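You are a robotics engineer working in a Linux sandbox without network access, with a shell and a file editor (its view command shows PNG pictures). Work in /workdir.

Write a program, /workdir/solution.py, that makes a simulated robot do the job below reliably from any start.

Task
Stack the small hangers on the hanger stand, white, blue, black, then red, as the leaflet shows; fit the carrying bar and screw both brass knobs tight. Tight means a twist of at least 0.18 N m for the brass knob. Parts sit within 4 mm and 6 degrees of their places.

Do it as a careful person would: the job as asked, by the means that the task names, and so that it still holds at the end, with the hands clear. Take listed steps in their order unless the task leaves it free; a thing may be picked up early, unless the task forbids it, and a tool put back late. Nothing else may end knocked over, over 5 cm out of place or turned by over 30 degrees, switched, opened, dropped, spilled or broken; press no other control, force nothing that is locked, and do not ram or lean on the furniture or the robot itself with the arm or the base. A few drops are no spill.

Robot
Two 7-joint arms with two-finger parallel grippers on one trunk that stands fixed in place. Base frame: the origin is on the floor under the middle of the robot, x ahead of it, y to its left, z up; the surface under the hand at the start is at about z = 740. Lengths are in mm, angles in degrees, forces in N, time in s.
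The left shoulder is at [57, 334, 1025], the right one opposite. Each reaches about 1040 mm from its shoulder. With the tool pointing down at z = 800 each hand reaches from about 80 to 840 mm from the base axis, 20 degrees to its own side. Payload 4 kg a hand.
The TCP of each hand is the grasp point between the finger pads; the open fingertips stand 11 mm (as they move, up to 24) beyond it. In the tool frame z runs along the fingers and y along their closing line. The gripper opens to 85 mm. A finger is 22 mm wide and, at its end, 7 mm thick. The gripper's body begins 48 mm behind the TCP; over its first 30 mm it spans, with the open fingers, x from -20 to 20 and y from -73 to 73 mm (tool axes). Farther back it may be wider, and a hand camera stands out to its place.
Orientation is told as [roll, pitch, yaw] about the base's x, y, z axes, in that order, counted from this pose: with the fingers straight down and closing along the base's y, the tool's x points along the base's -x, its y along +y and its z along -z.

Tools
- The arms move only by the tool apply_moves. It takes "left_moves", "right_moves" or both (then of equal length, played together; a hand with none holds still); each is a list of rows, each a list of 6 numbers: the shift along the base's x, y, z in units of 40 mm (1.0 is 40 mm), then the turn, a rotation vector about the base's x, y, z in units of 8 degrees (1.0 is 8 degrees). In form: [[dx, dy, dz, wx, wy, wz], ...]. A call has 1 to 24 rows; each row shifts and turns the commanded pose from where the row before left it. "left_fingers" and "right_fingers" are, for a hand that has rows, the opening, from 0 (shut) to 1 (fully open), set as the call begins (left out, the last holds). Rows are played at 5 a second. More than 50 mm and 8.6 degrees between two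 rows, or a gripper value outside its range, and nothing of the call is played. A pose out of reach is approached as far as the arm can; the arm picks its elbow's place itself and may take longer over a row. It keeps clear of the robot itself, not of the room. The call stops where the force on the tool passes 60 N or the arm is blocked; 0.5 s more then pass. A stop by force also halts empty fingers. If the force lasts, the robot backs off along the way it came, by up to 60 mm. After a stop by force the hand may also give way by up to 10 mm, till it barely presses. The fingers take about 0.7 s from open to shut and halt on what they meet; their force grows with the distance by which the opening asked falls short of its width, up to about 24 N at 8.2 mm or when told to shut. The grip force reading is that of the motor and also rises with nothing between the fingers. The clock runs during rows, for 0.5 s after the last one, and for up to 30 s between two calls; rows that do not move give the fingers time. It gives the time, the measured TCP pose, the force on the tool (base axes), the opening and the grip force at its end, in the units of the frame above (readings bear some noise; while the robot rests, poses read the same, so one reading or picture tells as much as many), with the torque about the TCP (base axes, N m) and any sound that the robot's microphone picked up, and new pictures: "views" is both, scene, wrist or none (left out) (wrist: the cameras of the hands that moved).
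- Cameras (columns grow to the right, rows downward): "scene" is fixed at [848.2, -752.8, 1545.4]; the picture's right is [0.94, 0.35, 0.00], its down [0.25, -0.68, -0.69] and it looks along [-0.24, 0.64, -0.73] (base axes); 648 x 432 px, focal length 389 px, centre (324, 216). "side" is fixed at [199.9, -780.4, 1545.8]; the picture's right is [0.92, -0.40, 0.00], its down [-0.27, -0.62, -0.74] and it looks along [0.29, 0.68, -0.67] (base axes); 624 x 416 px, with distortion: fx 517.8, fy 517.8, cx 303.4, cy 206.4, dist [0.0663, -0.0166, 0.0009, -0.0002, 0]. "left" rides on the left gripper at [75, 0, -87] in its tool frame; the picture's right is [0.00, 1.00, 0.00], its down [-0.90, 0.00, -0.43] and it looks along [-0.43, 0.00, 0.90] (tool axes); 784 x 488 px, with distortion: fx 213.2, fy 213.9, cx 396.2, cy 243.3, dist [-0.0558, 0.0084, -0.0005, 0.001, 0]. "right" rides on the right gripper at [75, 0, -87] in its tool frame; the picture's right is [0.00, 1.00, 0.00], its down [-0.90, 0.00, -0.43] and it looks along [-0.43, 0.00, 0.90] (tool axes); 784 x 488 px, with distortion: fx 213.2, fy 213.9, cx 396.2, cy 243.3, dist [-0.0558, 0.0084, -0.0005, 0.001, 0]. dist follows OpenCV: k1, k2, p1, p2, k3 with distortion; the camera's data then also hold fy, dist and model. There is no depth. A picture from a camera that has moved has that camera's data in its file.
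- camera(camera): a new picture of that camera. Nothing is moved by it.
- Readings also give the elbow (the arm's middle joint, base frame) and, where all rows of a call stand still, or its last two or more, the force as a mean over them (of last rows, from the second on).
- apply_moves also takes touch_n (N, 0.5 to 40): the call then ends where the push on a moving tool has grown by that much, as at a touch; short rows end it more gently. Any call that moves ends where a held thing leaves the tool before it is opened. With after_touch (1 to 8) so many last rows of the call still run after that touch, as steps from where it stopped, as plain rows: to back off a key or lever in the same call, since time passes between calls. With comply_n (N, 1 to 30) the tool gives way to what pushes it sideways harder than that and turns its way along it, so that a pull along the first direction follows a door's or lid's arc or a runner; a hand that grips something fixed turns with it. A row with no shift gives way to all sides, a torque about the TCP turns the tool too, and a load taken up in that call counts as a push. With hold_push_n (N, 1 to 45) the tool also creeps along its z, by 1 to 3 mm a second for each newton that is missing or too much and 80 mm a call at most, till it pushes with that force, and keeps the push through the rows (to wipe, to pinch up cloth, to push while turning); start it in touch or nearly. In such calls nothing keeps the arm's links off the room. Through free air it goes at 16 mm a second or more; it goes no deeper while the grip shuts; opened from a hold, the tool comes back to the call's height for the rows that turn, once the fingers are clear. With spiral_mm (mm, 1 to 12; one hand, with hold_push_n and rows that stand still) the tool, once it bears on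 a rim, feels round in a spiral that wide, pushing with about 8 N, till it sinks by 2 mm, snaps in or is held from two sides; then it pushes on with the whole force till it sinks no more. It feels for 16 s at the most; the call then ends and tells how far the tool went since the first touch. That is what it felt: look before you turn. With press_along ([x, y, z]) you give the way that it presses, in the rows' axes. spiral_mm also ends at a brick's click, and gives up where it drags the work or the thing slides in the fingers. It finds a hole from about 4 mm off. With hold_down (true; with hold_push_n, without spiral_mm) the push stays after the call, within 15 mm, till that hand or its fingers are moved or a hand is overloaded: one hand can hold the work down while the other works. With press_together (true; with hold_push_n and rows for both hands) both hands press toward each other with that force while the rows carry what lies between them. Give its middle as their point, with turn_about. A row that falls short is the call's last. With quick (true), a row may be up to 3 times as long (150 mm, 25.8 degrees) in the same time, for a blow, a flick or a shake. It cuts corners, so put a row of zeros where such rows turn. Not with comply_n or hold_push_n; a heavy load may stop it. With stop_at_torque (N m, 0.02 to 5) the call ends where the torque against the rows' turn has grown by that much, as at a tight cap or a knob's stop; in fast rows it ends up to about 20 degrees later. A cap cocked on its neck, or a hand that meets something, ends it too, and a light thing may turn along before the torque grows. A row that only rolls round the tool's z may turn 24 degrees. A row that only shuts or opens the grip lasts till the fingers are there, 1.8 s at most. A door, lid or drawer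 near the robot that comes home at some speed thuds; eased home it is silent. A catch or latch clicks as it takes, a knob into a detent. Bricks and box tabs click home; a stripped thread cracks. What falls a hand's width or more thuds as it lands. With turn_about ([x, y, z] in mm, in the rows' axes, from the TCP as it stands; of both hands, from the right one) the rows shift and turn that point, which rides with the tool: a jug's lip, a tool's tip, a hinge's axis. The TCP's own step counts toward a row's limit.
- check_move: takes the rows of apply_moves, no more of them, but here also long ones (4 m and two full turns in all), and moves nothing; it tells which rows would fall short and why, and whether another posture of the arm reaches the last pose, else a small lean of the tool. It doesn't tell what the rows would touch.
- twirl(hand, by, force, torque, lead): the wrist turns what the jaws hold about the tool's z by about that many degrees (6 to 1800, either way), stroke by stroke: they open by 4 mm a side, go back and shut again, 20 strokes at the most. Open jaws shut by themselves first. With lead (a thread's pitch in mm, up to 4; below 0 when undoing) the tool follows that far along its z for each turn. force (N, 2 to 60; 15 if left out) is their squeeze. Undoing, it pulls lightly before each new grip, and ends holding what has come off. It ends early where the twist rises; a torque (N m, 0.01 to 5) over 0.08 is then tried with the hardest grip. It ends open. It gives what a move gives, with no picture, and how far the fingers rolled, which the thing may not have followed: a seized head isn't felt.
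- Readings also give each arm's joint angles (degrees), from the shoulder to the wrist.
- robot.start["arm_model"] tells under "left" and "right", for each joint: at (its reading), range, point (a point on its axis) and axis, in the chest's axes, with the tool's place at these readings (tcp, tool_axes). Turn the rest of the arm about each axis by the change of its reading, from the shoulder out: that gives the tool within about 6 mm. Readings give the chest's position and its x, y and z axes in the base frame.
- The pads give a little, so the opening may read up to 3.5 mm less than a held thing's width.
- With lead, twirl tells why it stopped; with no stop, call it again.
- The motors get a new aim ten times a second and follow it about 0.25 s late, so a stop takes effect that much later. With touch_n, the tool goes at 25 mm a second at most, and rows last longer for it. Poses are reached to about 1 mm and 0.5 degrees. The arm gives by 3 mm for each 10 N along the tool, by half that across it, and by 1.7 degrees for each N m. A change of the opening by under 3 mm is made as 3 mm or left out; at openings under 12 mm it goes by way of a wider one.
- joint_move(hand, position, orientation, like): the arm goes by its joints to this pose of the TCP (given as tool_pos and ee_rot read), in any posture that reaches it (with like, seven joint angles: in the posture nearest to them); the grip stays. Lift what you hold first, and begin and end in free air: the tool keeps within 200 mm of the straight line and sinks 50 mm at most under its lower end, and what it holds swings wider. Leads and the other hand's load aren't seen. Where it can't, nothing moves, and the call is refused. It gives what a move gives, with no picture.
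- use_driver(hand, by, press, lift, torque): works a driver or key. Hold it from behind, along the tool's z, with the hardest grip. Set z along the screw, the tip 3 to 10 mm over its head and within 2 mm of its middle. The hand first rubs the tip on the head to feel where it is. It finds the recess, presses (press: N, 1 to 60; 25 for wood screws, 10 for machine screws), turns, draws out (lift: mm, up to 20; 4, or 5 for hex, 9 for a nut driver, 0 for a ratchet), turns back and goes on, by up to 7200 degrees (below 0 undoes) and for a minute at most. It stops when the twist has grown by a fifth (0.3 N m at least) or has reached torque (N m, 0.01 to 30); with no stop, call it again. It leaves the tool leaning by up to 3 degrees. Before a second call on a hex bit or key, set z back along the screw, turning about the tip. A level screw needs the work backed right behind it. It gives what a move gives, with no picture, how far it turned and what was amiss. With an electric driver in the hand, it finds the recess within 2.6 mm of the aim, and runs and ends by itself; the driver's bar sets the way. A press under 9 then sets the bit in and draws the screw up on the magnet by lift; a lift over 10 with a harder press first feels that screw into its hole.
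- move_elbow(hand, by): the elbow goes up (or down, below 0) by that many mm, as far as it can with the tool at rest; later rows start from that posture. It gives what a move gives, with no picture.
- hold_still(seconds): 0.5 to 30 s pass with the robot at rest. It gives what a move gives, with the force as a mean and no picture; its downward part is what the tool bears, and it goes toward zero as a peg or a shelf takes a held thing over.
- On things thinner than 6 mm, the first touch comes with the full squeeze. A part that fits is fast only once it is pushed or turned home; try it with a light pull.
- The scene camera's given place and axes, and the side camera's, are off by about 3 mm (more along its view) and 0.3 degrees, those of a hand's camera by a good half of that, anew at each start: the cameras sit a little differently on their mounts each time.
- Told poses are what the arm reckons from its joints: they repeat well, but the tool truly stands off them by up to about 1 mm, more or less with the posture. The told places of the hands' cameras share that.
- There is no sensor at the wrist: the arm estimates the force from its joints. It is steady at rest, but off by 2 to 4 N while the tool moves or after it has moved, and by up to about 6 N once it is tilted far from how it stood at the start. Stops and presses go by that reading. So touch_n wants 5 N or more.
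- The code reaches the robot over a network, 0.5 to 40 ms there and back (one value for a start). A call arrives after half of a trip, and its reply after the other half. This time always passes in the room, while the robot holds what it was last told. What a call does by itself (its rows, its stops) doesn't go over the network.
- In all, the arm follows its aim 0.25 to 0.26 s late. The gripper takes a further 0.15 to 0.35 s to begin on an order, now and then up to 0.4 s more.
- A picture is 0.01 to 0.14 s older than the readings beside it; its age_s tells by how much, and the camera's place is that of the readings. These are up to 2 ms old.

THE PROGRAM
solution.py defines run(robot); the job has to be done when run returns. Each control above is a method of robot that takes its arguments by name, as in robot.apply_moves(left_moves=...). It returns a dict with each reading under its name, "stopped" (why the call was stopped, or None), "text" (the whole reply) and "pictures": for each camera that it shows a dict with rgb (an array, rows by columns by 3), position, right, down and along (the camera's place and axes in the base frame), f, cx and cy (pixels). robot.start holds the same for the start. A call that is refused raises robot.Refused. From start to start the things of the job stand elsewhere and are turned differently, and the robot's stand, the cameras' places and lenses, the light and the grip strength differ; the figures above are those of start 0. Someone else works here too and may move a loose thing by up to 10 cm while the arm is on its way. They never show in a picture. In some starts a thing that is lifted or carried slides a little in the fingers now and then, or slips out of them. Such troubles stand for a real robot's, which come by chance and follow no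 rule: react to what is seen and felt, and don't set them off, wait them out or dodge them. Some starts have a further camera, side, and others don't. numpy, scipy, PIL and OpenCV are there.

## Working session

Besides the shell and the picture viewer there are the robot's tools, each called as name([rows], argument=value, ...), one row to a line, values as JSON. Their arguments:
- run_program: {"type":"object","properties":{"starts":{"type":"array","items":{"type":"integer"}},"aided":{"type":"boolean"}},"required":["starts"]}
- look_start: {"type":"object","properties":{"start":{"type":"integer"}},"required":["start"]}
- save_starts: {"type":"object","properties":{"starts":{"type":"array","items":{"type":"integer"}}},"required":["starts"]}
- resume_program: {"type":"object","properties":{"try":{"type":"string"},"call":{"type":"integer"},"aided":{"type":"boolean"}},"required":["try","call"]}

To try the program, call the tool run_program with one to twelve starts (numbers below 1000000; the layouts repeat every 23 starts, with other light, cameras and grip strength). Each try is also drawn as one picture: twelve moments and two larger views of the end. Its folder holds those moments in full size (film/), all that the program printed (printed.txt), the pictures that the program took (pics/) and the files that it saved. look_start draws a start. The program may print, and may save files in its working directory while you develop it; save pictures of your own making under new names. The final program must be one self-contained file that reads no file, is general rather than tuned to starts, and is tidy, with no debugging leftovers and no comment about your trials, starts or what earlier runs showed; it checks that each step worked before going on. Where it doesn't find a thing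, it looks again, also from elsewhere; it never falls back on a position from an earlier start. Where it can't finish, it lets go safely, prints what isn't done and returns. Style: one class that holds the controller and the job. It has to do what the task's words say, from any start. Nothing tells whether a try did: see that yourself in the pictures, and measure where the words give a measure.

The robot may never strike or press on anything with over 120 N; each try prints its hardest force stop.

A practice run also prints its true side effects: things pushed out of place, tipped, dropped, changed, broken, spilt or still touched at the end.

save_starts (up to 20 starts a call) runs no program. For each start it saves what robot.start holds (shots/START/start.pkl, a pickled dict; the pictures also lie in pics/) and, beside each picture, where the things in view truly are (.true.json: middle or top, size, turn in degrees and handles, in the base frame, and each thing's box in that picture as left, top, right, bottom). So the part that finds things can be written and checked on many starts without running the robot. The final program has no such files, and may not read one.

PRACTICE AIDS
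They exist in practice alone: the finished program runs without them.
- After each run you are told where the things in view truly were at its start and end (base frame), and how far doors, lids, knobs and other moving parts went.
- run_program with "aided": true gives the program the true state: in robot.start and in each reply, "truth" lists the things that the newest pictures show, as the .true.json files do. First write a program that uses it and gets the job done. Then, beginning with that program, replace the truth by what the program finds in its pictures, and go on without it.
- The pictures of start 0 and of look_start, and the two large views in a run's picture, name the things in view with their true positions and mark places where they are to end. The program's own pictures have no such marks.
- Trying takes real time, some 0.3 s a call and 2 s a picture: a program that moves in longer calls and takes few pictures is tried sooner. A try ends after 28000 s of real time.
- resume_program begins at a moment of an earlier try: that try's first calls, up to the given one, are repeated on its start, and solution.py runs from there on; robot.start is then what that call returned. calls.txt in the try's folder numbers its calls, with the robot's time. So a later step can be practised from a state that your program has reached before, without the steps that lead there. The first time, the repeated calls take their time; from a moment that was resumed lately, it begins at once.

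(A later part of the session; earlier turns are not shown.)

```bash
cd /workdir; cat src/d_move.py src/e_plan.py
```

```text
    # ------------------------------------------------------------------ moving

    def call(self, control, **arguments):
        self.last = getattr(self.robot, control)(**arguments)
        return self.last['stopped']

    def posture(self, hand, poses):
        """With the elbow up: the arm's unused length, the wrist's bend, and its twist (unwrapped like the yaw)."""
        upper, fore, reach = self.links[hand]
        axes = Rotation.from_euler('xyz', poses[:, 3:], degrees=True).as_matrix()
        camera, back = -axes[:, :, 0], axes[:, :, 2]
        arm = poses[:, :3] + back * reach - self.shoulder[hand]
        length = np.linalg.norm(arm, axis=1)[:, None]
        along = arm / length
        up = (0, 0, 1) - along * along[:, 2:]
        foot = (upper ** 2 - fore ** 2 + length ** 2) / 2 / length
        rise = np.sqrt(np.maximum(upper ** 2 - foot ** 2, 0))
        forearm = (arm - foot * along - rise * up / np.linalg.norm(up, axis=1)[:, None]) / fore
        bend = np.degrees(np.arccos(np.clip(-(forearm * back).sum(1), -1, 1)))
        twist = np.degrees(np.arctan2((np.cross(forearm, camera) * back).sum(1), (forearm * camera).sum(1)))
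        rough = poses[:, 5] + 180 - np.degrees(np.arctan2(arm[:, 1], arm[:, 0]))
        return upper + fore - length[:, 0], bend, -SIDE[hand] * (rough + self.wrap(twist - rough))

    def unwrapped(self, hand, poses, twist=0.0):
        """The same poses, with the yaw on the turn at which the last joint stands nearest to `twist`."""
        poses = np.array(poses, float)
        flat = poses.reshape(-1, 6)
        flat[:, 5] += 360 * SIDE[hand] * np.round((self.posture(hand, flat)[2] - twist) / 360)
        return poses

    def pose(self, hand):
        return self.unwrapped(hand, self.read_pose(self.last, hand), self.last[hand + '_joint angles'][6])

    def pose_for(self, hand, tool):
        return self.unwrapped(hand, self.poses_of(tool)[0])

    def strain(self, hand, poses):
        """How awkward poses are for the arm: 0 when easy, 1 at the most that it should be asked."""
        spare, bend, twist = self.posture(hand, poses)
        outward = 140 if hand == 'left' else 155        # the elbow swings out as the last joint nears its end
        to_other = np.linalg.norm(poses[:, :2] - self.parked(HANDS[hand == 'left'])[:2], axis=1)
        return np.max([0 * spare, (48 - spare) / 40, (spare - 420) / 40, (42 - bend) / 20, (bend - 97) / 15,
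                       (twist - outward + 50) / 50, (-twist - 105) / 50, (330 - to_other) / 100], 0)

    def room(self, poses, gap, skip=(), load=None):
        """For each pose, the least distance of the hand and its load from the things around and the wall."""
        tip = np.interp(gap, (0, 34, 60, 85), (24, 23.4, 19.5, 11))
        balls = [(x, side * y, z, 0) for x in (-11, -4, 4, 11) for y in (gap / 2, gap / 2 + 7)
                 for z in (tip, tip - 14) for side in (1, -1)]
        balls += [(0, side * y, z, r) for side in (1, -1)
                  for y, z, r in ((gap / 2 + 9, tip - 32, 11), (gap / 3 + 27, tip - 50, 16), (gap / 4 + 40, -48, 16))]
        balls = np.r_[balls, HAND_BALLS]
        if load:
            kind = self.kind(load[0])
            rim = self.shapes[kind]['rim'][::8]
            for z in (0, HEIGHT[kind]):
                balls = np.r_[balls, np.c_[self.place(load[1], np.c_[rim, np.full(len(rim), z)]), np.zeros(len(rim))]]
        axes = Rotation.from_euler('xyz', poses[:, 3:], degrees=True).as_matrix() * (-1, 1, -1)
        points = poses[:, None, :3] + balls[:, :3] @ axes.transpose(0, 2, 1)
        d = np.minimum(self.wall - points[..., 1], 8 * (points[..., 2] - balls[:, 3] - TABLE) + balls[:, 3])
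        for name, f in self.where.items():
            if name not in skip:
                d = np.minimum(d, self.distance(name, f, points) - (8 if name == 'leaflet' else 0))
        return (d - balls[:, 3]).min(1)

    @staticmethod
    def steps(path, length, angle):
        """Poses along a path, at most so far apart."""
        poses = [path[0]]
        for a, b in zip(path, path[1:]):
            n = int(np.ceil(max(np.linalg.norm(b[:3] - a[:3]) / length, np.linalg.norm(b[3:] - a[3:]) / angle, 1e-6)))
            poses += [a + (b - a) * (i + 1) / n for i in range(n)]
        return np.array(poses)

    def rows(self, poses):
        turns = Rotation.from_euler('xyz', poses[:, 3:], degrees=True)
        return np.c_[np.diff(poses[:, :3], axis=0) / 40, (turns[1:] * turns[:-1].inv()).as_rotvec(degrees=True) / 8].tolist()

    def move(self, hand, *path, pace=40, gap=None, rest=0, **how):
        """Moves through the poses in straight lines. Returns whether a touch ended it."""
        rows = self.rows(self.steps([self.pose(hand), *path], pace, 8)) if path else []
        rows += [[0.0] * 6] * rest
        if gap is not None:
            how[hand + '_fingers'] = gap / 85
        for i in range(0, len(rows), 24):
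            stopped = self.call('apply_moves', **{hand + '_moves': rows[i:i + 24]}, **how)
            if stopped and 'touch_n' in how and 'as was asked' in stopped:
                return True
            if stopped:
                raise RuntimeError(f'the {hand} arm stopped: {stopped}')
        return False

    def shifted(self, hand, x=0.0, y=0.0, z=0.0):
        return self.pose(hand) + (x, y, z, 0, 0, 0)

    def settle(self, hand, pose):
        """Comes down to a pose in two steps, so that the second takes out the error of the first."""
        self.move(hand, pose + (0, 0, 4, 0, 0, 0), pace=15, rest=1)
        self.move(hand, pose, pace=15, rest=1)
        if (np.abs(pose - self.pose(hand)) > (2, 2, 3, 1.5, 1.5, 1)).any():
            raise RuntimeError(f'the {hand} hand does not reach its aim')

    def grip(self, hand, gap):
        self.move(hand, gap=gap, rest=5)
        return self.last[hand + '_finger_gap']

    def route(self, hand, goal, gap):
        """Poses that lead to the goal within the arm's reach and clear of everything."""
        start = self.pose(hand)
        ends = np.array([start, goal])
        at_ends = self.room(ends, gap, load=self.load) - 2
        limit = max(1.1, self.strain(hand, ends).max() + .05)

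        def above(pose, z, inward):
            toward = self.shoulder[hand][:2] - pose[:2]
            return np.r_[pose[:2] + toward * inward / np.linalg.norm(toward), max(z, pose[2]), pose[3:]]

        def trouble(path):
            poses = self.steps(path, 12, 5)
            away = np.linalg.norm(poses[:, None, :2] - ends[:, :2], axis=-1)
            margin = np.minimum((at_ends + away / 4).min(1), 32 if self.load else 15)
            return (np.maximum(self.strain(hand, poses) - limit, 0).max() * 100
                    + np.maximum((margin - self.room(poses, gap, load=self.load)) / np.maximum(margin, 8), 0).max() * 8)

        def in_reach(path):
            return 'fall short' not in self.robot.check_move(**{hand + '_moves': self.rows(self.steps(path, 250, 60))})['text']

        paths = [[start, goal]]
        for z, a, b in itertools.product((850, 925, 980), (0, 50, 130), (0, 50, 130)):
            paths.append([start, above(start, z, a), above(goal, z, b), goal])
            for x, y in ((520, 250), (450, 100)):
                turn = (x, SIDE[hand] * y, max(z, 925))
                paths.append(paths[-1][:2] + [np.r_[turn, start[3:]], np.r_[turn, goal[3:]]] + paths[-1][-2:])
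        second_best = []
        for path in sorted(paths, key=lambda p: len(self.steps(p, 20, 4))):
            bad = trouble(path)
            if bad == 0 and in_reach(path):
                return path[1:]
            if 0 < bad < 5:
                second_best.append((bad, path))
        for _, path in sorted(second_best, key=lambda option: option[0]):
            if in_reach(path):
                return path[1:]
        raise RuntimeError(f'there is no clear way for the {hand} hand')

    def travel(self, hand, goal, gap=None):
        """Takes a hand to a pose in free air, after the other one has made way."""
        other = HANDS[hand == 'left']
        if np.linalg.norm(self.pose(other)[:3] - self.parked(other)[:3]) > 50:
            self.park(other)
        self.follow(hand, goal, gap)

    def follow(self, hand, goal, gap):
        """Goes the route in short legs, minding the elbow between them."""
        for _ in range(2):
            path = self.route(hand, goal, max(self.last[hand + '_finger_gap'], gap or 0))
            poses = self.steps([self.pose(hand), *path], 30 if self.load else 40, 7.5)[1:]
            for leg in np.array_split(poses, (len(poses) + 7) // 8):
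                self.move(hand, *leg, pace=45, gap=gap, rest=1)
                self.mind_elbow(hand)
            if (np.abs(goal - self.pose(hand)) < (8, 8, 8, 3, 3, 3)).all():
                return
        raise RuntimeError(f'the {hand} hand does not reach its aim')

    def parked(self, hand):
        y = min(470, self.wall - 105) if hand == 'left' else -480
        return self.unwrapped(hand, (290, y, 1080, 0, 0, 190 * SIDE[hand]))

    def mind_elbow(self, hand):
        """Brings the elbow up when it has drifted sideways, and turns back a shoulder that is wound round."""
        pose, joints, elbow = self.pose(hand), self.last[hand + '_joint angles'], self.last[hand + '_elbow']
        twist = self.posture(hand, pose[None])[2][0]
        x, y, _ = self.place(self.tool(pose), (0, 0, -self.links[hand][2])) - self.shoulder[hand]
        aside = (elbow - self.shoulder[hand]) @ (-y, x, 0) / np.hypot(x, y)
        if min(abs(joints[0]), abs(joints[2])) > 70 and abs(twist) < 160 and pose[2] > 980 and not self.load:
            self.call('joint_move', hand=hand, position=list(pose[:3]), orientation=list(self.wrap(pose[3:])),
                      like=[0, 0, 0, joints[3], 0, joints[5], twist])
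        elif abs(aside) > 90 or aside > 30 and elbow[1] > self.wall - 190:
            self.call('move_elbow', hand=hand, by=150)

    def park(self, hand):
        self.follow(hand, self.parked(hand), 30)

    def look(self, hand):
        self.move(hand, rest=1, views='wrist')
        self.lens[hand] = self.make_view(self.last, hand)
        return self.lens[hand]

    # ------------------------------------------------------------------ planning

    def make_grips(self, kind):
        """Ways to take a part: the tool's frames in the part's, and their costs."""
        if kind == 'hanger':
            spots = [(x, -13, 0, abs(x) / 100) for x in (0, 25, -25, 50, -50)]
            spots += [(side * x, 68.7 - .446 * x, -24 * side, .3 + x / 100) for x in (45, 65) for side in (1, -1)]
            ways = itertools.product(spots, (0, 180), (0, 10, -10, 20, -20, 28, -28), (0,))
        elif kind == 'bar':
            spots = [(x, 0, 0, abs(x) / 100) for x in (0, 25, -25, 50, -50)]
            ways = itertools.product(spots, (0,), (0, 10, -10, 20, -20, 28, -28), (0, 5, -5, 10, -10))
        else:
            ways = itertools.product([(0, 0, 0, 0)], (0,), (0, 15, -15, 25, -25, 35, -35), (0,))
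        frames, costs = [], []
        for (x, y, yaw, cost), flip, pitch, roll in ways:
            z = (3.5 if kind == 'knob' else 2) + np.abs(np.sin(np.radians([pitch, roll]))) @ (11, OPENING[kind] / 2 + 7)
            frames.append(self.tool((x, y, z, roll, pitch, yaw + flip)) @ self.frame(z=-TIP))
            costs.append(cost + (pitch / 30) ** 2 + (roll / 8) ** 2)
        return np.array(frames), np.array(costs)

    def blind_costs(self, hand, kind):
        """For each grip, a cost for how little the hand's camera would see of the part sliding in the fingers."""
        if kind == 'knob':
            return 0
        shape = self.shapes[kind]
        view = dict(self.lens[hand], frame=self.mount[hand])
        view['free'] = self.free_pixels(view, view['free'].shape, WIDTH[kind])
        top, costs = np.c_[shape['rim'], np.full(len(shape['rim']), HEIGHT[kind])], []
        for grip in self.grips[kind][0]:
            slide = grip[:2, 0] / np.linalg.norm(grip[:2, 0])
            seen = self.shows(view, self.place(np.linalg.inv(grip), top))
            costs.append(2 * max(0, 1 - ((shape['normals'][seen] @ slide) ** 2).sum() / 30))
        return np.array(costs)

    def twins(self, name, f):
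        """The frames at which a part looks the same as at f."""
        step = {'knob': 15, 'bar': 180}.get(self.kind(name), 360)
        return np.array([f @ self.frame(yaw=yaw) for yaw in range(0, 360, step)])

    def visit_costs(self, hand, tools, rise, gap, skip):
        """The cost of coming down by `rise` to each tool frame; endless where the hand can't."""
        poses = self.unwrapped(hand, self.poses_of(tools))
        up = np.array([0, 0, rise, 0, 0, 0])
        strain = np.maximum(self.strain(hand, poses), self.strain(hand, poses + up))
        costs = np.full(len(poses), np.inf)
        fine = strain <= 1
        if fine.any():
            room = np.min([self.room(poses[fine] + up * part, gap, skip) for part in (0, .3, .6, 1)], 0)
            costs[fine] = np.where(room > 1.5, 1.5 * strain[fine] ** 2 + np.maximum(1 - room / 10, 0), np.inf)
        return costs.reshape(tools.shape[:-2])

    def put_costs(self, hand, name, goal):
        """For each grip and each twin of the goal, the cost of putting the part there."""
        kind = self.kind(name)
        tools = self.twins(name, goal)[None] @ self.grips[kind][0][:, None]
        on_stand = goal[2, 3] > TABLE + PLATE / 2
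        costs = self.visit_costs(hand, tools, TABLE + STUD + 15 - goal[2, 3] if on_stand else 45, OPENING[kind],
                                 (name, *self.seated))
        if kind == 'knob' and on_stand:
            costs[tools[..., 2, 2] > -.999] = np.inf
            costs += np.minimum(self.visit_costs(hand, tools @ self.frame(-40, 0, -28), 0, 28, tuple(self.where)), 2)
        return costs

    def choose(self, name, source, put_costs):
        """The cheapest (cost, hand, grip, twin of the source, twin of the goal) by which a part can be carried."""
        kind, best = self.kind(name), (np.inf,)
        grips, own = self.grips[kind]
        for hand, put in put_costs.items():
            take = self.visit_costs(hand, self.twins(name, source)[None] @ grips[:, None], 45, OPENING[kind], (name,))
            costs = own + self.blind[hand, kind] + take.min(1) + put.min(1)
            for part, used, grip in self.tried:
                if (part, used) == (name, hand):
                    costs += .15 + .3 * (np.arange(len(costs)) == grip)
            i = costs.argmin()
            if costs[i] < best[0]:
                best = (costs[i], hand, i, take[i].argmin(), put[i].argmin())
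        return best

    def spare_room(self, name, f):
        """How far a part at f would lie from the other things."""
        rim = self.shapes[self.kind(name)]['rim'][::6]
        points = self.place(f, np.c_[rim, np.full(len(rim), 5)])
        skip = (name, *self.seated) if name == 'stand' else (name,)
        return min(self.wall - 20 - points[:, 1].max(), points[:, 0].min() - 270, points[:, 1].min() + 470,
                   *(self.distance(other, g, points).min() for other, g in self.where.items() if other not in skip))

    def free_places(self, name, headings):
        """Places on the bare table for a part, the most central first."""
        places = [self.frame(x, y, TABLE, yaw=yaw) for x in range(340, 700, 40) for y in range(-320, 321, 40)
                  for yaw in headings]
        places.sort(key=lambda f: np.hypot(f[0, 3] - 480, f[1, 3]))
        return (f for f in places if self.spare_room(name, f) > 45)

    def draw_plan(self, name, spots, shift):
        """The cost, the hand and its pose that best draw a part along, at one of these spots of it."""
        f, held = self.where[name], name == 'stand'
        ways = list(itertools.product(spots, (0, -15, -30, -40), range(0, 360, 15)))
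        tools = np.array([self.tool((*self.place(f, spot), 0, pitch, yaw)) @ self.frame(-10 * (pitch < 0), 0, -24)
                          for spot, pitch, yaw in ways])
        own = np.array([(pitch / 40) ** 2 + np.abs(spot[0]) / 100 - f[:3, :3] @ spot @ shift / 2e4 for spot, pitch, _ in ways])
        gap, lowest, rise = (OPENING['stand'], 0, 65) if held else (0, 12, 30)
        best = (np.inf,)
        for hand in HANDS:
            costs = own + sum(self.visit_costs(hand, self.frame(*shift * part + (0, 0, lowest)) @ tools, rise, gap,
                                               (name, *self.seated) if held and part else ()) for part in (0, .5, 1)) / 3
            if costs.min() < best[0]:
                best = (costs.min(), hand, self.pose_for(hand, tools[costs.argmin()]))
        return best

    def slides(self, name, longest):
        """Shifts toward the robot by which a part can slide over the table without meeting anything."""
        f = self.where[name]
        margin = min(6, self.spare_room(name, f) - 1)
        for angle in np.radians((180, 155, 205, 125, 235, 90, 270)):
            for length in range(15, longest + 1, 15):
                shift = length * np.array([np.cos(angle), np.sin(angle), 0])
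                if self.spare_room(name, self.frame(*shift) @ f) < margin:
                    break
                yield shift
```

```bash
cd /workdir; cat src/f_find.py; cat src/z_run.py; cat tmp/dbg.py
```

```text
    # ------------------------------------------------------------------ finding things

    def find_room(self, views):
        """Finds the wall at the table's left end and the leaflet behind the parts."""
        maps = [self.flatten(view, 9) for view in views]
        step = sum(np.linalg.norm(np.gradient(tone, axis=1), axis=-1) * cv2.erode(weight, np.ones((1, 5)))
                   for tone, weight in maps) / (sum(weight for _, weight in maps) + 1e-5)
        edge = np.median(cv2.dilate(step, np.ones((1, 5)))[(MAP_X > 300) & (MAP_X < 950)], 0) * (MAP_Y > 480)
        self.wall = MAP_Y[edge.argmax()] + 10 if edge.max() > .04 else MAP_Y[-1]
        allowed = (MAP_X[:, None] > 750) & (np.abs(MAP_Y) < 350)
        f, score = self.match('leaflet', self.colour_map(views, 'paper'), allowed, range(-110, -69, 2))
        if score > .4:
            self.where['leaflet'] = f

    def find(self, name, views, reach=np.inf):
        """Looks for a part on the table within `reach` of where it was. Notes and returns its frame, or None."""
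        kind, known = self.kind(name), self.where.get(name)
        cells = self.cells(5)
        allowed = np.float32((cells[..., 1] < self.wall) & (cells[..., 1] > -560))
        if known is not None:
            away = np.linalg.norm(cells[..., :2] - known[:2, 3], axis=-1)
            allowed *= (away < reach) * (1 - np.minimum(away, 200) / 2000)
        for other in {'knob': KNOBS + ('leaflet',), 'bar': ('stand', 'leaflet')}.get(kind, ('leaflet',)):
            if other != name and other in self.where and other not in self.seated:
                allowed *= self.distance(other, self.where[other], cells) > 5
        riders = [part for part in self.seated if name == 'stand']
        top = [name, *(part for part in riders if part in HANGERS)][-1]
        height = round(self.seated[top][2, 3]) + 9 if top != name else 9
        rough, score = self.match(self.kind(top), self.colour_map(views, self.colour(top), height), allowed)
        along = (0, -5, 5, -10, 10) if kind == 'bar' else (0,)
        fits = [self.fit(name, f, views, ON_TABLE, [f @ self.frame(x) for x in along])
                for f in (known, rough if score > .25 else None) if f is not None]
        f, count, share = max(fits, key=lambda result: result[1] * result[2] ** .3, default=(None, 0, 0))
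        if share < .45 or count < (12 if kind == 'knob' else 50):
            return None
        self.note(name, f)
        return self.where[name]

    def locate(self, name, hand, reach):
        """Finds a part anew from where the hand is."""
        found = self.find(name, [self.look(hand)], reach)
        if found is None:
            raise RuntimeError(f'the {name} is not where it was')
        return found

    def note(self, name, f):
        """Notes where a part lies on the table; what sits on the stand goes with it."""
        x, y, _ = self.place(f, (0, 0, SHOULDER if name == 'stand' else 0))
        self.where[name] = f = self.frame(x, y, TABLE, yaw=self.heading(f))
        if name == 'stand':
            self.where.update({part: f @ seat for part, seat in self.seated.items()})

    def in_seat(self, name, seat, views, slack=4):
        """Whether the pictures show a part in its seat; a knob may stand up to `slack` over it."""
        goal, kind = self.where['stand'] @ seat, self.kind(name)
        if kind == 'knob':
            f, _, share = self.fit(name, goal, views, (2, 2, 4, .1, .1, .1), [goal, self.frame(z=8) @ goal], tuple(self.where))
            return share > .45 and (np.abs(f[:3, 3] - goal[:3, 3]) < (4, 4, slack)).all()
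        face = self.shapes[kind]['rim'] - 4 * self.shapes[kind]['normals']
        face = self.place(goal, np.c_[face, np.full(len(face), HEIGHT[kind])])
        for view in views:
            seen = self.in_sight(view, face, {'stand': self.where['stand']})
            like = self.likeness(self.tones(view, face[None])[0, seen], self.colour(name))
            if seen.mean() > .3 and like.mean() > (.9 if kind == 'bar' else .45):
                return True
        return False

    def survey(self):
        """Looks over the whole table with both hands and finds all that isn't on the stand yet."""
        views = []
        for places in (((470, 240, 1040, 0), (670, 240, 1010, -20)), ((380, 330, 990, 10), (600, 80, 1020, -10))):
            for hand in HANDS:
                replies = []
                for x, y, z, pitch in places:
                    self.follow(hand, self.unwrapped(hand, (x, y * SIDE[hand], z, 0, pitch, 30 * SIDE[hand])), 85)
                    self.move(hand, rest=1, views='wrist')
                    replies.append(self.last)
                self.park(hand)
                if hand not in self.mount:
                    self.calibrate(hand, replies)
                views += [self.make_view(reply, hand) for reply in replies]
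                self.lens[hand] = views[-1]
                self.blind.update({(hand, kind): self.blind_costs(hand, kind) for kind in WIDTH})
            self.find_room(views)
            for name in ORDER:
                if name not in self.seated:
                    self.where.pop(name, None)
            missing = ['stand']
            if self.find('stand', views) is None:
                continue
            for name, seat in self.placed.items():
                if name not in self.seated and self.in_seat(name, seat, views, 12):
                    self.seated[name], self.where[name] = seat, self.where['stand'] @ seat
            missing = [name for name in ('bar',) + HANGERS + KNOBS
                       if name not in self.seated and self.find(name, views) is None]
            if not missing:
                return
        raise RuntimeError('cannot find: ' + ', '.join(missing))

    def measure_load(self, view, needed=True):
        """Finds how the part sits in the fingers now. Returns its frame, or None if it isn't seen."""
        name, held = self.load
        pads = np.linalg.inv(held) @ self.frame(z=TIP - 4)
        prior = view['tool'] @ held
        slides = [(x, 0, 0, 0, pitch) for x, pitch in itertools.product((0, -6, 6, -12, 12), (0, -5, 5, -10, 10))]
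        slides[1:1] = [(0, 0, z, roll, pitch) for z, roll, pitch in itertools.product((0, 5), (0, 7, -7), (0, 7, -7))][1:]
        starts = [prior @ pads @ self.frame(*slide) @ np.linalg.inv(pads) for slide in slides]
        f, count, share = self.fit(name, prior, [view], IN_HAND[self.kind(name)], starts, tuple(self.where), pivot=pads)
        if share > .25:
            self.load, view['load'] = (name, np.linalg.inv(view['tool']) @ f), {name: f}
            return f
        if needed:
            raise RuntimeError(f'the {name} is not seen in the hand')
        return None

    def viewpoint(self, hand, pose):
        """A pose near this one, turned alike, from which the camera sees both posts past the hand and its load."""
        stand, back = self.where['stand'], self.frame(yaw=pose[5])[:3, :3]
        marks = self.place(stand, [(x, y, z) for x in (POST, -POST) for y in (-10, 10) for z in (60, 80, 100, 125)])
        best, least = pose, np.inf
        for shift in itertools.product((0, 60, 120, 170, -60), (0, 45, -45, 90, -90), (25, 65)):
            there = pose + np.r_[back @ shift, 0, 0, 0]
            strain = self.strain(hand, there[None])[0]
            if strain <= 1 and self.room(there[None], 30, load=self.load)[0] > 12:
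                view = dict(self.lens[hand], frame=self.tool(there) @ self.mount[hand])
                others = {self.load[0]: self.tool(there) @ self.load[1]}
                seen = self.in_sight(view, marks, others, 5).reshape(2, -1).mean(1)
                cost = np.linalg.norm(shift) / 250 + strain / 5 - 2 * seen.min() - seen.max()
                if cost < least:
                    best, least = there, cost
        return best



def run(robot):
    Caddy(robot).run()


import pickle, sys, time, traceback
np.set_printoptions(precision=1, suppress=True, linewidth=200)
def P6(f): return np.r_[f[:3,3],Rotation.from_matrix(f[:3,:3]).as_euler('xyz',degrees=True)]
class Dev(Caddy):
    n=0; k=0
    def __init__(s,robot):
        s.log=open('log.txt','w'); super().__init__(robot); s.worst=0; s.truth=[]
    def say(s,*a): print(f"[{s.n} t{s.last['time']:.0f}]",*a,file=s.log,flush=True)
    def call(s,control,**a):
        st=super().call(control,**a); s.n+=1; l=s.last
        h=a.get('hand') or ('left' if 'left_moves' in a else 'right')
        s.worst=max(s.worst,l['left_elbow'][1] if s.n>3 else 0)
        s.say('   .',control,h,len(a.get(h+'_moves',[])),s.read_pose(l,h),'F',np.array(l[h+'_force']),'Tz',l[h+'_ft_torque'][2],'gap',l[h+'_finger_gap'],l[h+'_grip_force'],'q7',l[h+'_joint angles'][6],'%.0f'%s.posture(h,s.pose(h)[None])[2][0],'el',np.array(l[h+'_elbow']),st or '',l.get('fingers rolled',''),[x for x in l['text'].split('\n') if 'sound' in x or 'heard' in x or 'microph' in x] or '')
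        if l.get('truth'): s.truth=l['truth']
        if control=='twirl' or 'spiral_mm' in a: s.say('TEXT',{k:v for k,v in l.items() if not k.startswith(('left','right','chest','pict','truth','text'))},[x for x in l['text'].split('\n') if not x.startswith(('left','right','chest','time'))])
        return st
    def make_view(s,reply,hand):
        v=super().make_view(reply,hand); s.k+=1; v['id']=s.k
        pickle.dump(dict(reply={k:x for k,x in reply.items() if k!='text'},hand=hand,mount=s.mount[hand],mounts=dict(s.mount),wall=s.wall,where=dict(s.where),load=s.load,seated=dict(s.seated),placed=dict(s.placed),tight=set(s.tight),call=s.n),open(f'v{s.k:03}.pkl','wb'))
        return v
    def err(s,name,f):
        kind=s.kind(name)
        if kind=='stud':
            T=[t for t in s.truth if t['name']=='hanger stand']
            if not T: return ''
            P=s.place(s.frame(*T[0]['centre'][:2],740,yaw=T[0]['yaw']),[(122,-28,108),(-122,-28,108)])-f[:3,3]
            return f'err {-P[np.linalg.norm(P,axis=1).argmin()]}'
        nm={'hanger':'small hanger','knob':'brass knob','bar':'carrying bar','stand':'hanger stand'}[kind]
        c=s.place(f,{'hanger':(0,60.5,5),'knob':(0,0,11),'bar':(0,0,6),'stand':(0,28,60)}[kind])
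        T=[t for t in s.truth if t['name']==nm]
        if not T: return ''
        t=min(T,key=lambda t:np.linalg.norm(c-t['centre']))
        return f"err {c-t['centre']} {0 if kind=='knob' else (s.heading(f)-t['yaw']+90)%180-90:.1f} tilt {t['tilt']}"
    def fit(s,name,prior,views,*a,**k):
        f,c,sh=super().fit(name,prior,views,*a,**k)
        s.say(' fit',sys._getframe(1).f_code.co_name,name,[v['id'] for v in views],P6(f),'d',P6(np.linalg.inv(prior)@f),f'n{c:.0f} sh{sh:.2f}',s.err(name,f))
        return f,c,sh
    def match(s,kind,*a,**k):
        f,sc=super().match(kind,*a,**k); s.say(' match',kind,P6(f),f'{sc:.2f}'); return f,sc
    def pick(s,name,hand,grip,twin):
        s.say('PICK',name,hand,s.poses_of(s.grips[s.kind(name)][0][grip])[0]); return super().pick(name,hand,grip,twin)
    def next_shift(s,holes,misses):
        r=super().next_shift(holes,misses)
        if misses: s.say('MISS',P6(misses[-1][0]),misses[-1][1],'next',P6(r))
        return r
    def find_stud(s,hand,seat):
        s.goal=super().find_stud(hand,seat); return s.goal
    def start_knob(s,hand,seat):
        super().start_knob(hand,seat)
        if s.goal is not None: s.say('DROPPED at',(s.tool(s.pose(hand))@s.load[1]-s.goal)[:3,3]@s.tool(s.pose(hand))[:3,:3])
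    def report(s,t):
        tb=traceback.extract_tb(t.__traceback__); s.say('TROUBLE',t,[x.name for x in tb if x.name!='g'][1:]); print(f'!{s.n}',str(t)[:110]); s.nt=getattr(s,'nt',0)+1
        if s.nt>=s.maxt: raise SystemError('stop')
    maxt=4
def wrapm(n):
    def g(s,*a,**k):
        s.say(n.upper(),*[x if not isinstance(x,np.ndarray) or x.ndim<2 else P6(x) for x in a if not isinstance(x,(dict,list))]); r=getattr(Caddy,n)(s,*a,**k)
        if n in('thread_on','in_seat','lower'): s.say(n,'->',r)
        return r
    setattr(Dev,n,g)
for n in('tighten','slide','relay','aim','thread_on','confirm','in_seat','install','survey','lower','put_down','free_hands'):
    if hasattr(Caddy,n): wrapm(n)
def run(robot):
    d=Dev(robot); t0=time.process_time()
    try: d.run()
    except Exception as e:
        d.say(traceback.format_exc()); print('EXC',repr(e))
    print('seated',len(d.seated),'tight',len(d.tight),'wall',d.wall,'elbow gap',round(d.wall-d.worst),'cpu',round(time.process_time()-t0))
```

```bash
cd /workdir; cat src/g_job.py
```

```text
    # ------------------------------------------------------------------ handling parts

    def seat(self, name, post=1):
        """A part's frame in the stand's when it is in place."""
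        if name in HANGERS:
            return self.frame(z=PLATE + HEIGHT['hanger'] * HANGERS.index(name))
        return self.frame(z=SHOULDER) if name == 'bar' else self.frame(post * POST, 0, SHOULDER + HEIGHT['bar'])

    def apart(self, name, f, g):
        """How far (mm) and by how much of a turn (degrees) two frames of a part differ."""
        change = np.linalg.inv(f) @ g
        turn = 0 if name in KNOBS else np.abs([self.heading(twin) for twin in self.twins(name, change)]).min()
        return np.linalg.norm(change[:3, 3]), max(turn, self.lean(change))

    def lower(self, hand, pose, pace=4):
        """Comes down gently till the pose or a touch. Returns the height that is left."""
        self.move(hand, pose, pace=pace, touch_n=7, rest=1)
        return self.pose(hand)[2] - pose[2]

    def lift_off(self, hand):
        """Lifts the load straight up, or first draws it out from under what overhangs it. Returns the way."""
        low = self.shifted(hand, z=2.5)

        def cost(path):
            poses = self.steps(path, 3, 5)
            room = self.room(poses, WIDTH[self.kind(self.load[0])], load=self.load).min()
            return np.linalg.norm(path[1] - low) / 20 + 3 * max(4 - room, 0) + 3 * self.strain(hand, poses).max()

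        outs = [low + np.r_[length * np.cos(angle), length * np.sin(angle), 0, 0, 0, 0]
                for length in (0, 12, 25, 40) for angle in np.radians(range(0, 360 if length else 1, 45))]
        way = min(([low, out, out + (0, 0, 42, 0, 0, 0)] for out in outs), key=cost)
        self.move(hand, *way, pace=10)
        return way

    def pick(self, name, hand, grip, twin):
        """Takes a part from where it lies. Returns False if it has to be planned anew."""
        kind, expected = self.kind(name), self.twins(name, self.where[name])[twin]
        taking = self.grips[kind][0][grip]
        self.tried.append((name, hand, grip))
        self.travel(hand, self.pose_for(hand, self.frame(z=45) @ expected @ taking), OPENING[kind])
        found = self.locate(name, hand, 130)
        shift, turn = self.apart(name, expected, found)
        if shift > 8 or turn > 5:
            self.tried.pop()
            return False
        source = min(self.twins(name, found), key=lambda f: np.linalg.norm(f - expected))
        pose = self.pose_for(hand, source @ taking)
        self.settle(hand, pose + (0, 0, 26, 0, 0, 0))
        if self.lower(hand, pose) > 2.5:
            raise RuntimeError(f'the fingers met something over the {name}')
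        if not -3.5 < self.grip(hand, 0) - WIDTH[kind] < 3:
            raise RuntimeError(f'the fingers did not close on the {name}')
        x, _, z = (np.linalg.inv(self.tool(self.pose(hand))) @ source @ taking)[:3, 3]
        self.load = name, self.frame(x, 0, z) @ np.linalg.inv(taking)
        del self.where[name]
        way = self.lift_off(hand)
        if self.measure_load(self.look(hand), False) is not None:
            return True
        for back in (way[1], way[0], pose):
            self.lower(hand, back)
        self.let_go(hand, 45)
        self.locate(name, hand, 130)
        return False

    def over(self, hand, goal, rise):
        """The hand's pose that holds its load so high over the goal."""
        return self.pose_for(hand, self.frame(z=rise) @ goal @ np.linalg.inv(self.load[1]))

    def let_go(self, hand, rise):
        kind = self.kind(self.load[0])
        self.where[self.load[0]] = self.tool(self.pose(hand)) @ self.load[1]
        self.load = None
        self.grip(hand, OPENING[kind])
        self.move(hand, self.shifted(hand, z=rise), pace=15)

    def put_down(self, hand, goal):
        """Lays the load on the table."""
        name = self.load[0]
        self.travel(hand, self.over(hand, goal, 45))
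        if self.measure_load(self.look(hand), False) is not None:
            self.move(hand, self.over(hand, goal, 12), pace=15)
        self.lower(hand, self.over(hand, goal, -.5))
        self.let_go(hand, 45)
        self.locate(name, hand, 60)

    def aim(self, hand, seat):
        """Brings the load over the studs. Returns its goal, from pictures that show it together with the stand."""
        rise = STUD + 12 - seat[2, 3]
        for _ in range(4):
            self.travel(hand, self.viewpoint(hand, self.over(hand, self.where['stand'] @ seat, rise)))
            far = self.look(hand)
            self.measure_load(far)
            before = self.where['stand']
            stand = self.find('stand', [far], 130)
            if stand is None:
                raise RuntimeError('the stand is not where it was')
            if self.apart('stand', before, stand)[0] > 15:
                continue
            self.travel(hand, self.over(hand, stand @ seat, rise))
            near = self.look(hand)
            self.measure_load(near)
            _, _, share = self.fit('stand', stand, [near], (1.5, 1.5, 1, .1, .1, .5))
            if share > .35:
                self.note('stand', self.fit('stand', stand, [far, near], ON_TABLE, radii=(2, 1.5, 1.5))[0])
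                return self.where['stand'] @ seat
        raise RuntimeError('the stand cannot be measured')

    def next_shift(self, holes, misses):
        """The shift from the goal that most likely brings a part's holes (places along its x) over the studs.

        Each of the misses is a shift that failed, with which of the holes went on.
        """
        def fit(shifts):
            x, y, yaw = (errors[:, None, None] - shifts[:, None]).T
            return 1 / (1 + np.exp(4 * (np.hypot(x, y + np.radians(yaw) * np.array(holes)[:, None, None]) - 1)))

        steps = np.arange(-3.5, 3.6, .5)
        errors = np.array(list(itertools.product(steps, steps, (0, -.3, .3, -.6, .6) if any(holes) else (0,))))
        belief = np.exp(-((errors / (1.4, 1.1, .3)) ** 2).sum(1) / 2)
        for shift, went_on in misses:
            chance = fit(np.array([(*shift[:2, 3], self.heading(shift))]))[:, 0]
            belief *= (np.where(np.array(went_on)[:, None], chance, 1 - chance) + .05).prod(0)
        x, y, yaw = errors[(fit(errors).prod(0) @ belief).argmax()]
        return self.frame(x, y, yaw=yaw)

    def thread_on(self, hand, seat, misses):
        """Lowers a hanger or the bar over both posts to its seat. Returns False, lifted clear, if it catches."""
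        name, goal = self.load[0], self.aim(hand, seat)
        depth, pace, tilt = (SHOULDER - 20, 4, 3) if name in HANGERS else (STUD - 9, 2, 2.2)
        aim = goal @ self.next_shift((POST, -POST), misses)
        self.settle(hand, self.over(hand, aim, STUD + 6 - seat[2, 3]))
        top = self.shifted(hand, z=9)
        short = self.lower(hand, self.over(hand, aim, depth - seat[2, 3]), pace)
        shift = np.linalg.inv(goal) @ self.tool(self.pose(hand)) @ self.load[1]
        self.measure_load(self.look(hand), False)
        now = self.tool(self.pose(hand)) @ self.load[1]
        away, turn = self.apart(name, self.frame(z=depth - seat[2, 3]) @ aim, now)
        if short > 2 or turn > tilt or away > 5:
            misses.append((shift, [turn > tilt and now[2, 0] * end < 0 for end in (1, -1)]))
            self.move(hand, top, pace=4)
            return False
        bottom = self.shifted(hand, z=goal[2, 3] - now[2, 3] - .5)
        if self.lower(hand, bottom, pace) > 4:
            self.lower(hand, bottom, pace)
        return True

    def confirm(self, hand, name, seat):
        """Makes sure that a part is in its seat, if need be from more than one place."""
        for back in (0, 50, -40):
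            pose = self.pose_for(hand, self.frame(z=abs(back) / 2) @ self.tool(self.pose(hand)) @ self.frame(back))
            if back and self.strain(hand, pose[None])[0] < 1:
                self.travel(hand, pose)
            view = self.look(hand)
            if back or name in KNOBS:
                self.find('stand', [view], 40)
            if self.in_seat(name, seat, [view]):
                self.seated[name], self.where[name] = seat, self.where['stand'] @ seat
                return
        raise RuntimeError(f'the {name} is not seen in its place')

    def mount_flat(self, hand, seat):
        name, misses = self.load[0], []
        while not self.thread_on(hand, seat, misses):
            if len(misses) == 6:
                raise RuntimeError(f'the {name} does not go over the posts')
        self.placed[name] = seat
        self.let_go(hand, max(45, STUD - 30 - seat[2, 3]))
        self.confirm(hand, name, seat)

    def find_stud(self, hand, seat):
        """A knob's seat as a close picture of its stud shows it, or None."""
        goal = self.where['stand'] @ seat
        above = self.tool(self.over(hand, goal, STUD + 15 - seat[2, 3]))
        poses = self.unwrapped(hand, self.poses_of(np.array([above @ self.frame(-back) for back in (40, 30, 20, 10, 0)])))
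        self.travel(hand, poses[np.maximum(self.strain(hand, poses), 1).argmin()])
        view = self.look(hand)
        self.measure_load(view)
        starts = [self.frame(x, y) @ goal for x, y in itertools.product((0, -3, 3), repeat=2)]
        f, count, share = self.fit('stud', goal, [view], (5, 5, .3, .01, .01, .01), starts, tuple(self.where))
        return f if share > .55 and count > 10 else None

    def start_knob(self, hand, seat):
        """Tries the knob in the hand on its stud, spot by spot, till it drops on."""
        for _ in range(3):
            goal = self.find_stud(hand, seat)
            if goal is None:
                rough = self.aim(hand, seat)
                goal = self.find_stud(hand, seat)
                goal = rough if goal is None else goal
            misses = []
            while len(misses) < 7:
                aim = goal @ self.next_shift((0,), misses)
                self.settle(hand, self.over(hand, aim, STUD + 3 - seat[2, 3]))
                if self.lower(hand, self.over(hand, aim, 4), 1.5) < 5.8:
                    return
                misses.append((np.linalg.inv(goal) @ self.tool(self.pose(hand)) @ self.load[1], [False]))
            self.move(hand, self.shifted(hand, z=14), pace=8)
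        raise RuntimeError(f'the {self.load[0]} does not go on its stud')

    def tighten(self, hand, name):
        """Turns the knob between the open fingers till the twist has risen twice with the thread run down."""
        seat, rolled, stops = self.placed[name], 0, 0
        while stops < 2 and rolled < 2.5 * THREAD:
            x, y, _, _, _, yaw = self.pose(hand)
            self.move(hand, np.array([x, y, TABLE + seat[2, 3] + TIP + 6, 0, 0, yaw]), rest=1)
            stopped = self.call('twirl', hand=hand, by=180 if stops >= 1 else 720, force=30, torque=TWIST, lead=PITCH)
            rolled += max(abs(self.last['fingers rolled']), 30)
            if stopped:
                stops += 1 if rolled > THREAD and 'torque' in stopped else .4
        self.move(hand, self.shifted(hand, z=45), pace=15, gap=OPENING['knob'])
        self.confirm(hand, name, seat)
        self.tight.add(name)

    def return_to_knob(self, name):
        """Brings an open hand around a knob that sits on its stud. Returns the hand."""
        goal = self.where[name]
        costs = {hand: self.put_costs(hand, name, goal)[0] for hand in HANDS}
        hand = min(HANDS, key=lambda h: costs[h].min())
        pose = self.pose_for(hand, self.twins(name, goal)[costs[hand].argmin()] @ self.grips['knob'][0][0])
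        self.travel(hand, pose + (0, 0, 45, 0, 0, 0), OPENING['knob'])
        pose[:2] = self.place(self.locate('stand', hand, 40), self.placed[name][:3, 3])[:2]
        self.settle(hand, pose + (0, 0, 34, 0, 0, 0))
        if self.lower(hand, pose + (0, 0, 3, 0, 0, 0)) > 3:
            raise RuntimeError(f'the fingers met something over the {name}')
        return hand

    def mount_knob(self, hand, seat):
        name = self.load[0]
        self.start_knob(hand, seat)
        self.placed[name], self.where[name], self.load = seat, self.where['stand'] @ seat, None
        self.grip(hand, OPENING['knob'])
        self.tighten(hand, name)

    def slide(self, name, hand, pose, shift):
        """Draws a part over the table: the stand held by a post, another with the shut fingers pressed on its top."""
        expected, held = self.where[name], name == 'stand'
        gap, rise = (OPENING['stand'], 70) if held else (0, 45)
        self.travel(hand, pose + (0, 0, rise, 0, 0, 0), gap)
        found = self.locate(name, hand, 130)
        away, turn = self.apart(name, expected, found)
        if away > 8 or turn > 4:
            return
        pose = pose + np.r_[found[:2, 3] - expected[:2, 3], 0, 0, 0, 0]
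        if held:
            self.lower(hand, pose)
            self.grip(hand, 0)
        else:
            self.settle(hand, pose + (0, 0, 10, 0, 0, 0))
            self.move(hand, pose - (0, 0, 2.5, 0, 0, 0), pace=3, rest=1)
        self.move(hand, self.shifted(hand, *shift), pace=5, rest=1)
        self.grip(hand, gap)
        self.move(hand, self.shifted(hand, z=rise + 5), pace=15)
        self.note(name, self.frame(*shift) @ found)
        self.locate(name, hand, 130)

    # ------------------------------------------------------------------ the job

    def shortfall(self, stand, margin):
        """By how much the arms are too short to stand upright over the two studs."""
        poses = np.c_[self.place(stand, [(x, 0, STUD + 42) for x in (POST, -POST)]), np.zeros((2, 3))]
        return np.maximum(margin - np.max([self.posture(hand, poses)[0] for hand in HANDS], 0), 0).sum()

    def bring_stand(self):
        """Draws the stand a little nearer by a post if the knobs could not be turned where it is."""
        for _ in range(4):
            stand = self.where['stand']
            if 'bar' in self.seated or self.shortfall(stand, 11) == 0:
                return
            options, least = [], min(6, self.spare_room('stand', stand) - 1)
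            for x, angle, length in itertools.product((POST, -POST), np.radians(range(0, 360, 20)), (15, 25, 35, 45)):
                shift = length * np.array([np.cos(angle), np.sin(angle), 0])
                lead, trail = self.place(stand, [(x, 0, 0), (-x, 0, 0)])
                along = (lead + shift - trail) * np.sign(x)
                after = self.frame(*lead + shift, yaw=np.degrees(np.arctan2(along[1], along[0]))) @ self.frame(-x)
                if shift @ (lead - trail) > -.3 * length * POST and self.spare_room('stand', after) > least:
                    options.append((self.shortfall(after, 18) + length / 5, (x, 0, SHOULDER - 27), shift))
            for cost, spot, shift in sorted(options, key=lambda option: option[0])[:20]:
                plan = self.draw_plan('stand', [spot], shift)
                if plan[0] < np.inf and cost < self.shortfall(stand, 18):
                    self.slide('stand', *plan[1:], shift)
                    break

    def ease(self, name, put_costs, cost):
        """Slides a hanger or the bar to where it is taken at less than this cost. Returns whether there is such a place."""
        spots = [(0, -13, 10), (0, 64, 10)] if name in HANGERS else [(x, 0, 13) for x in (0, 45, -45, 90, -90)]
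        options = [(self.choose(name, self.frame(*shift) @ self.where[name], put_costs)[0] + 1 + np.linalg.norm(shift) / 150,
                    shift) for shift in self.slides(name, 150)]
        for after, shift in sorted(options, key=lambda option: option[0]):
            plan = self.draw_plan(name, spots, shift) if after < cost else (np.inf,)
            if plan[0] < np.inf:
                self.slide(name, *plan[1:], shift)
                return True
        return False

    def relay(self, name, put_costs):
        """Carries a part to a free place from which it can be taken to its seat."""
        headings = [0] if name in KNOBS else range(0, 360, 45)
        for goal in itertools.islice(self.free_places(name, headings), 40):
            if self.choose(name, goal, put_costs)[0] < 4:
                plan = self.choose(name, self.where[name], {h: self.put_costs(h, name, goal) for h in HANDS})
                if plan[0] < np.inf:
                    if self.pick(name, *plan[1:4]):
                        self.put_down(plan[1], self.twins(name, goal)[plan[4]])
                    return
        raise RuntimeError(f'the {name} cannot be reached')

    def fetch(self, name, seat):
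        """Gets a part into a hand that can take it to its seat. Returns the hand, and the seat as it will be met."""
        for _ in range(7):
            put_costs = {hand: self.put_costs(hand, name, self.where['stand'] @ seat) for hand in HANDS}
            plan = self.choose(name, self.where[name], put_costs)
            if plan[0] > 4.5 and name not in KNOBS and self.ease(name, put_costs, plan[0]):
                continue
            if plan[0] == np.inf:
                self.relay(name, put_costs)
            elif self.pick(name, *plan[1:4]):
                return plan[1], self.twins(name, seat)[plan[4]]
        raise RuntimeError(f'the {name} could not be taken')

    def free_post(self, name):
        """The post for a knob: one without a knob, and best so that each knob is near the hand that needs it."""
        taken = [np.sign(self.seated[knob][0, 3]) for knob in KNOBS if knob in self.seated]
        if taken:
            return -taken[0]
        other = KNOBS[name == KNOBS[0]]
        return 1 if (self.where[name][1, 3] - self.where[other][1, 3]) * self.where['stand'][1, 0] > 0 else -1

    def clear_way(self, name):
        """Moves away a knob that lies where the hangers are to hang over the stand, or close by the bar."""
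        for knob in KNOBS:
            if name in (HANGERS[0], 'bar'):
                f = self.where['stand' if name in HANGERS else name]
                if self.distance(name, f, self.where[knob][:3, 3]) < 40:
                    goal = self.where['stand'] @ self.seat(knob, self.free_post(knob))
                    self.relay(knob, {hand: self.put_costs(hand, knob, goal) for hand in HANDS})

    def install(self, name):
        if name not in self.seated:
            self.bring_stand()
            self.clear_way(name)
            hand, seat = self.fetch(name, self.seat(name, self.free_post(name) if name in KNOBS else 1))
            (self.mount_knob if name in KNOBS else self.mount_flat)(hand, seat)
        elif name in KNOBS and name not in self.tight:
            self.tighten(self.return_to_knob(name), name)

    def free_hands(self):
        """Lays down what a hand still holds and takes both hands out of the way."""
        for hand in sorted(HANDS, key=lambda h: self.pose(h)[2]):
            if self.load and self.last[hand + '_finger_gap'] < WIDTH[self.kind(self.load[0])] - 4:
                self.load = None
            if not self.load:
                self.grip(hand, max(self.last[hand + '_finger_gap'] + 8, 28) if self.pose(hand)[2] < 900 else 30)
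            self.move(hand, self.shifted(hand, z=np.clip(905 - self.pose(hand)[2], 0, 130 if self.load else 60)), pace=10)
            if self.load:
                self.lay_aside(hand)
            self.park(hand)

    def lay_aside(self, hand):
        """Lays the load on the nearest free place."""
        name = self.load[0]
        now = self.tool(self.pose(hand)) @ self.load[1]
        places = itertools.islice(self.free_places(name, self.heading(now) + np.array([0, 45, -45, 90, -90])), 60)
        goal = min(places, key=lambda f: np.linalg.norm(f[:2, 3] - now[:2, 3]) / 300 + self.visit_costs(
            hand, (f @ np.linalg.inv(self.load[1]))[None], 45, OPENING[self.kind(name)], ())[0])
        self.put_down(hand, goal)

    def run(self):
        for attempt in range(8):
            try:
                if attempt:
                    self.free_hands()
                self.survey()
                for name in ORDER:
                    self.install(name)
                break
            except (RuntimeError, self.robot.Refused) as trouble:
                self.report(trouble)
        self.free_hands()
```

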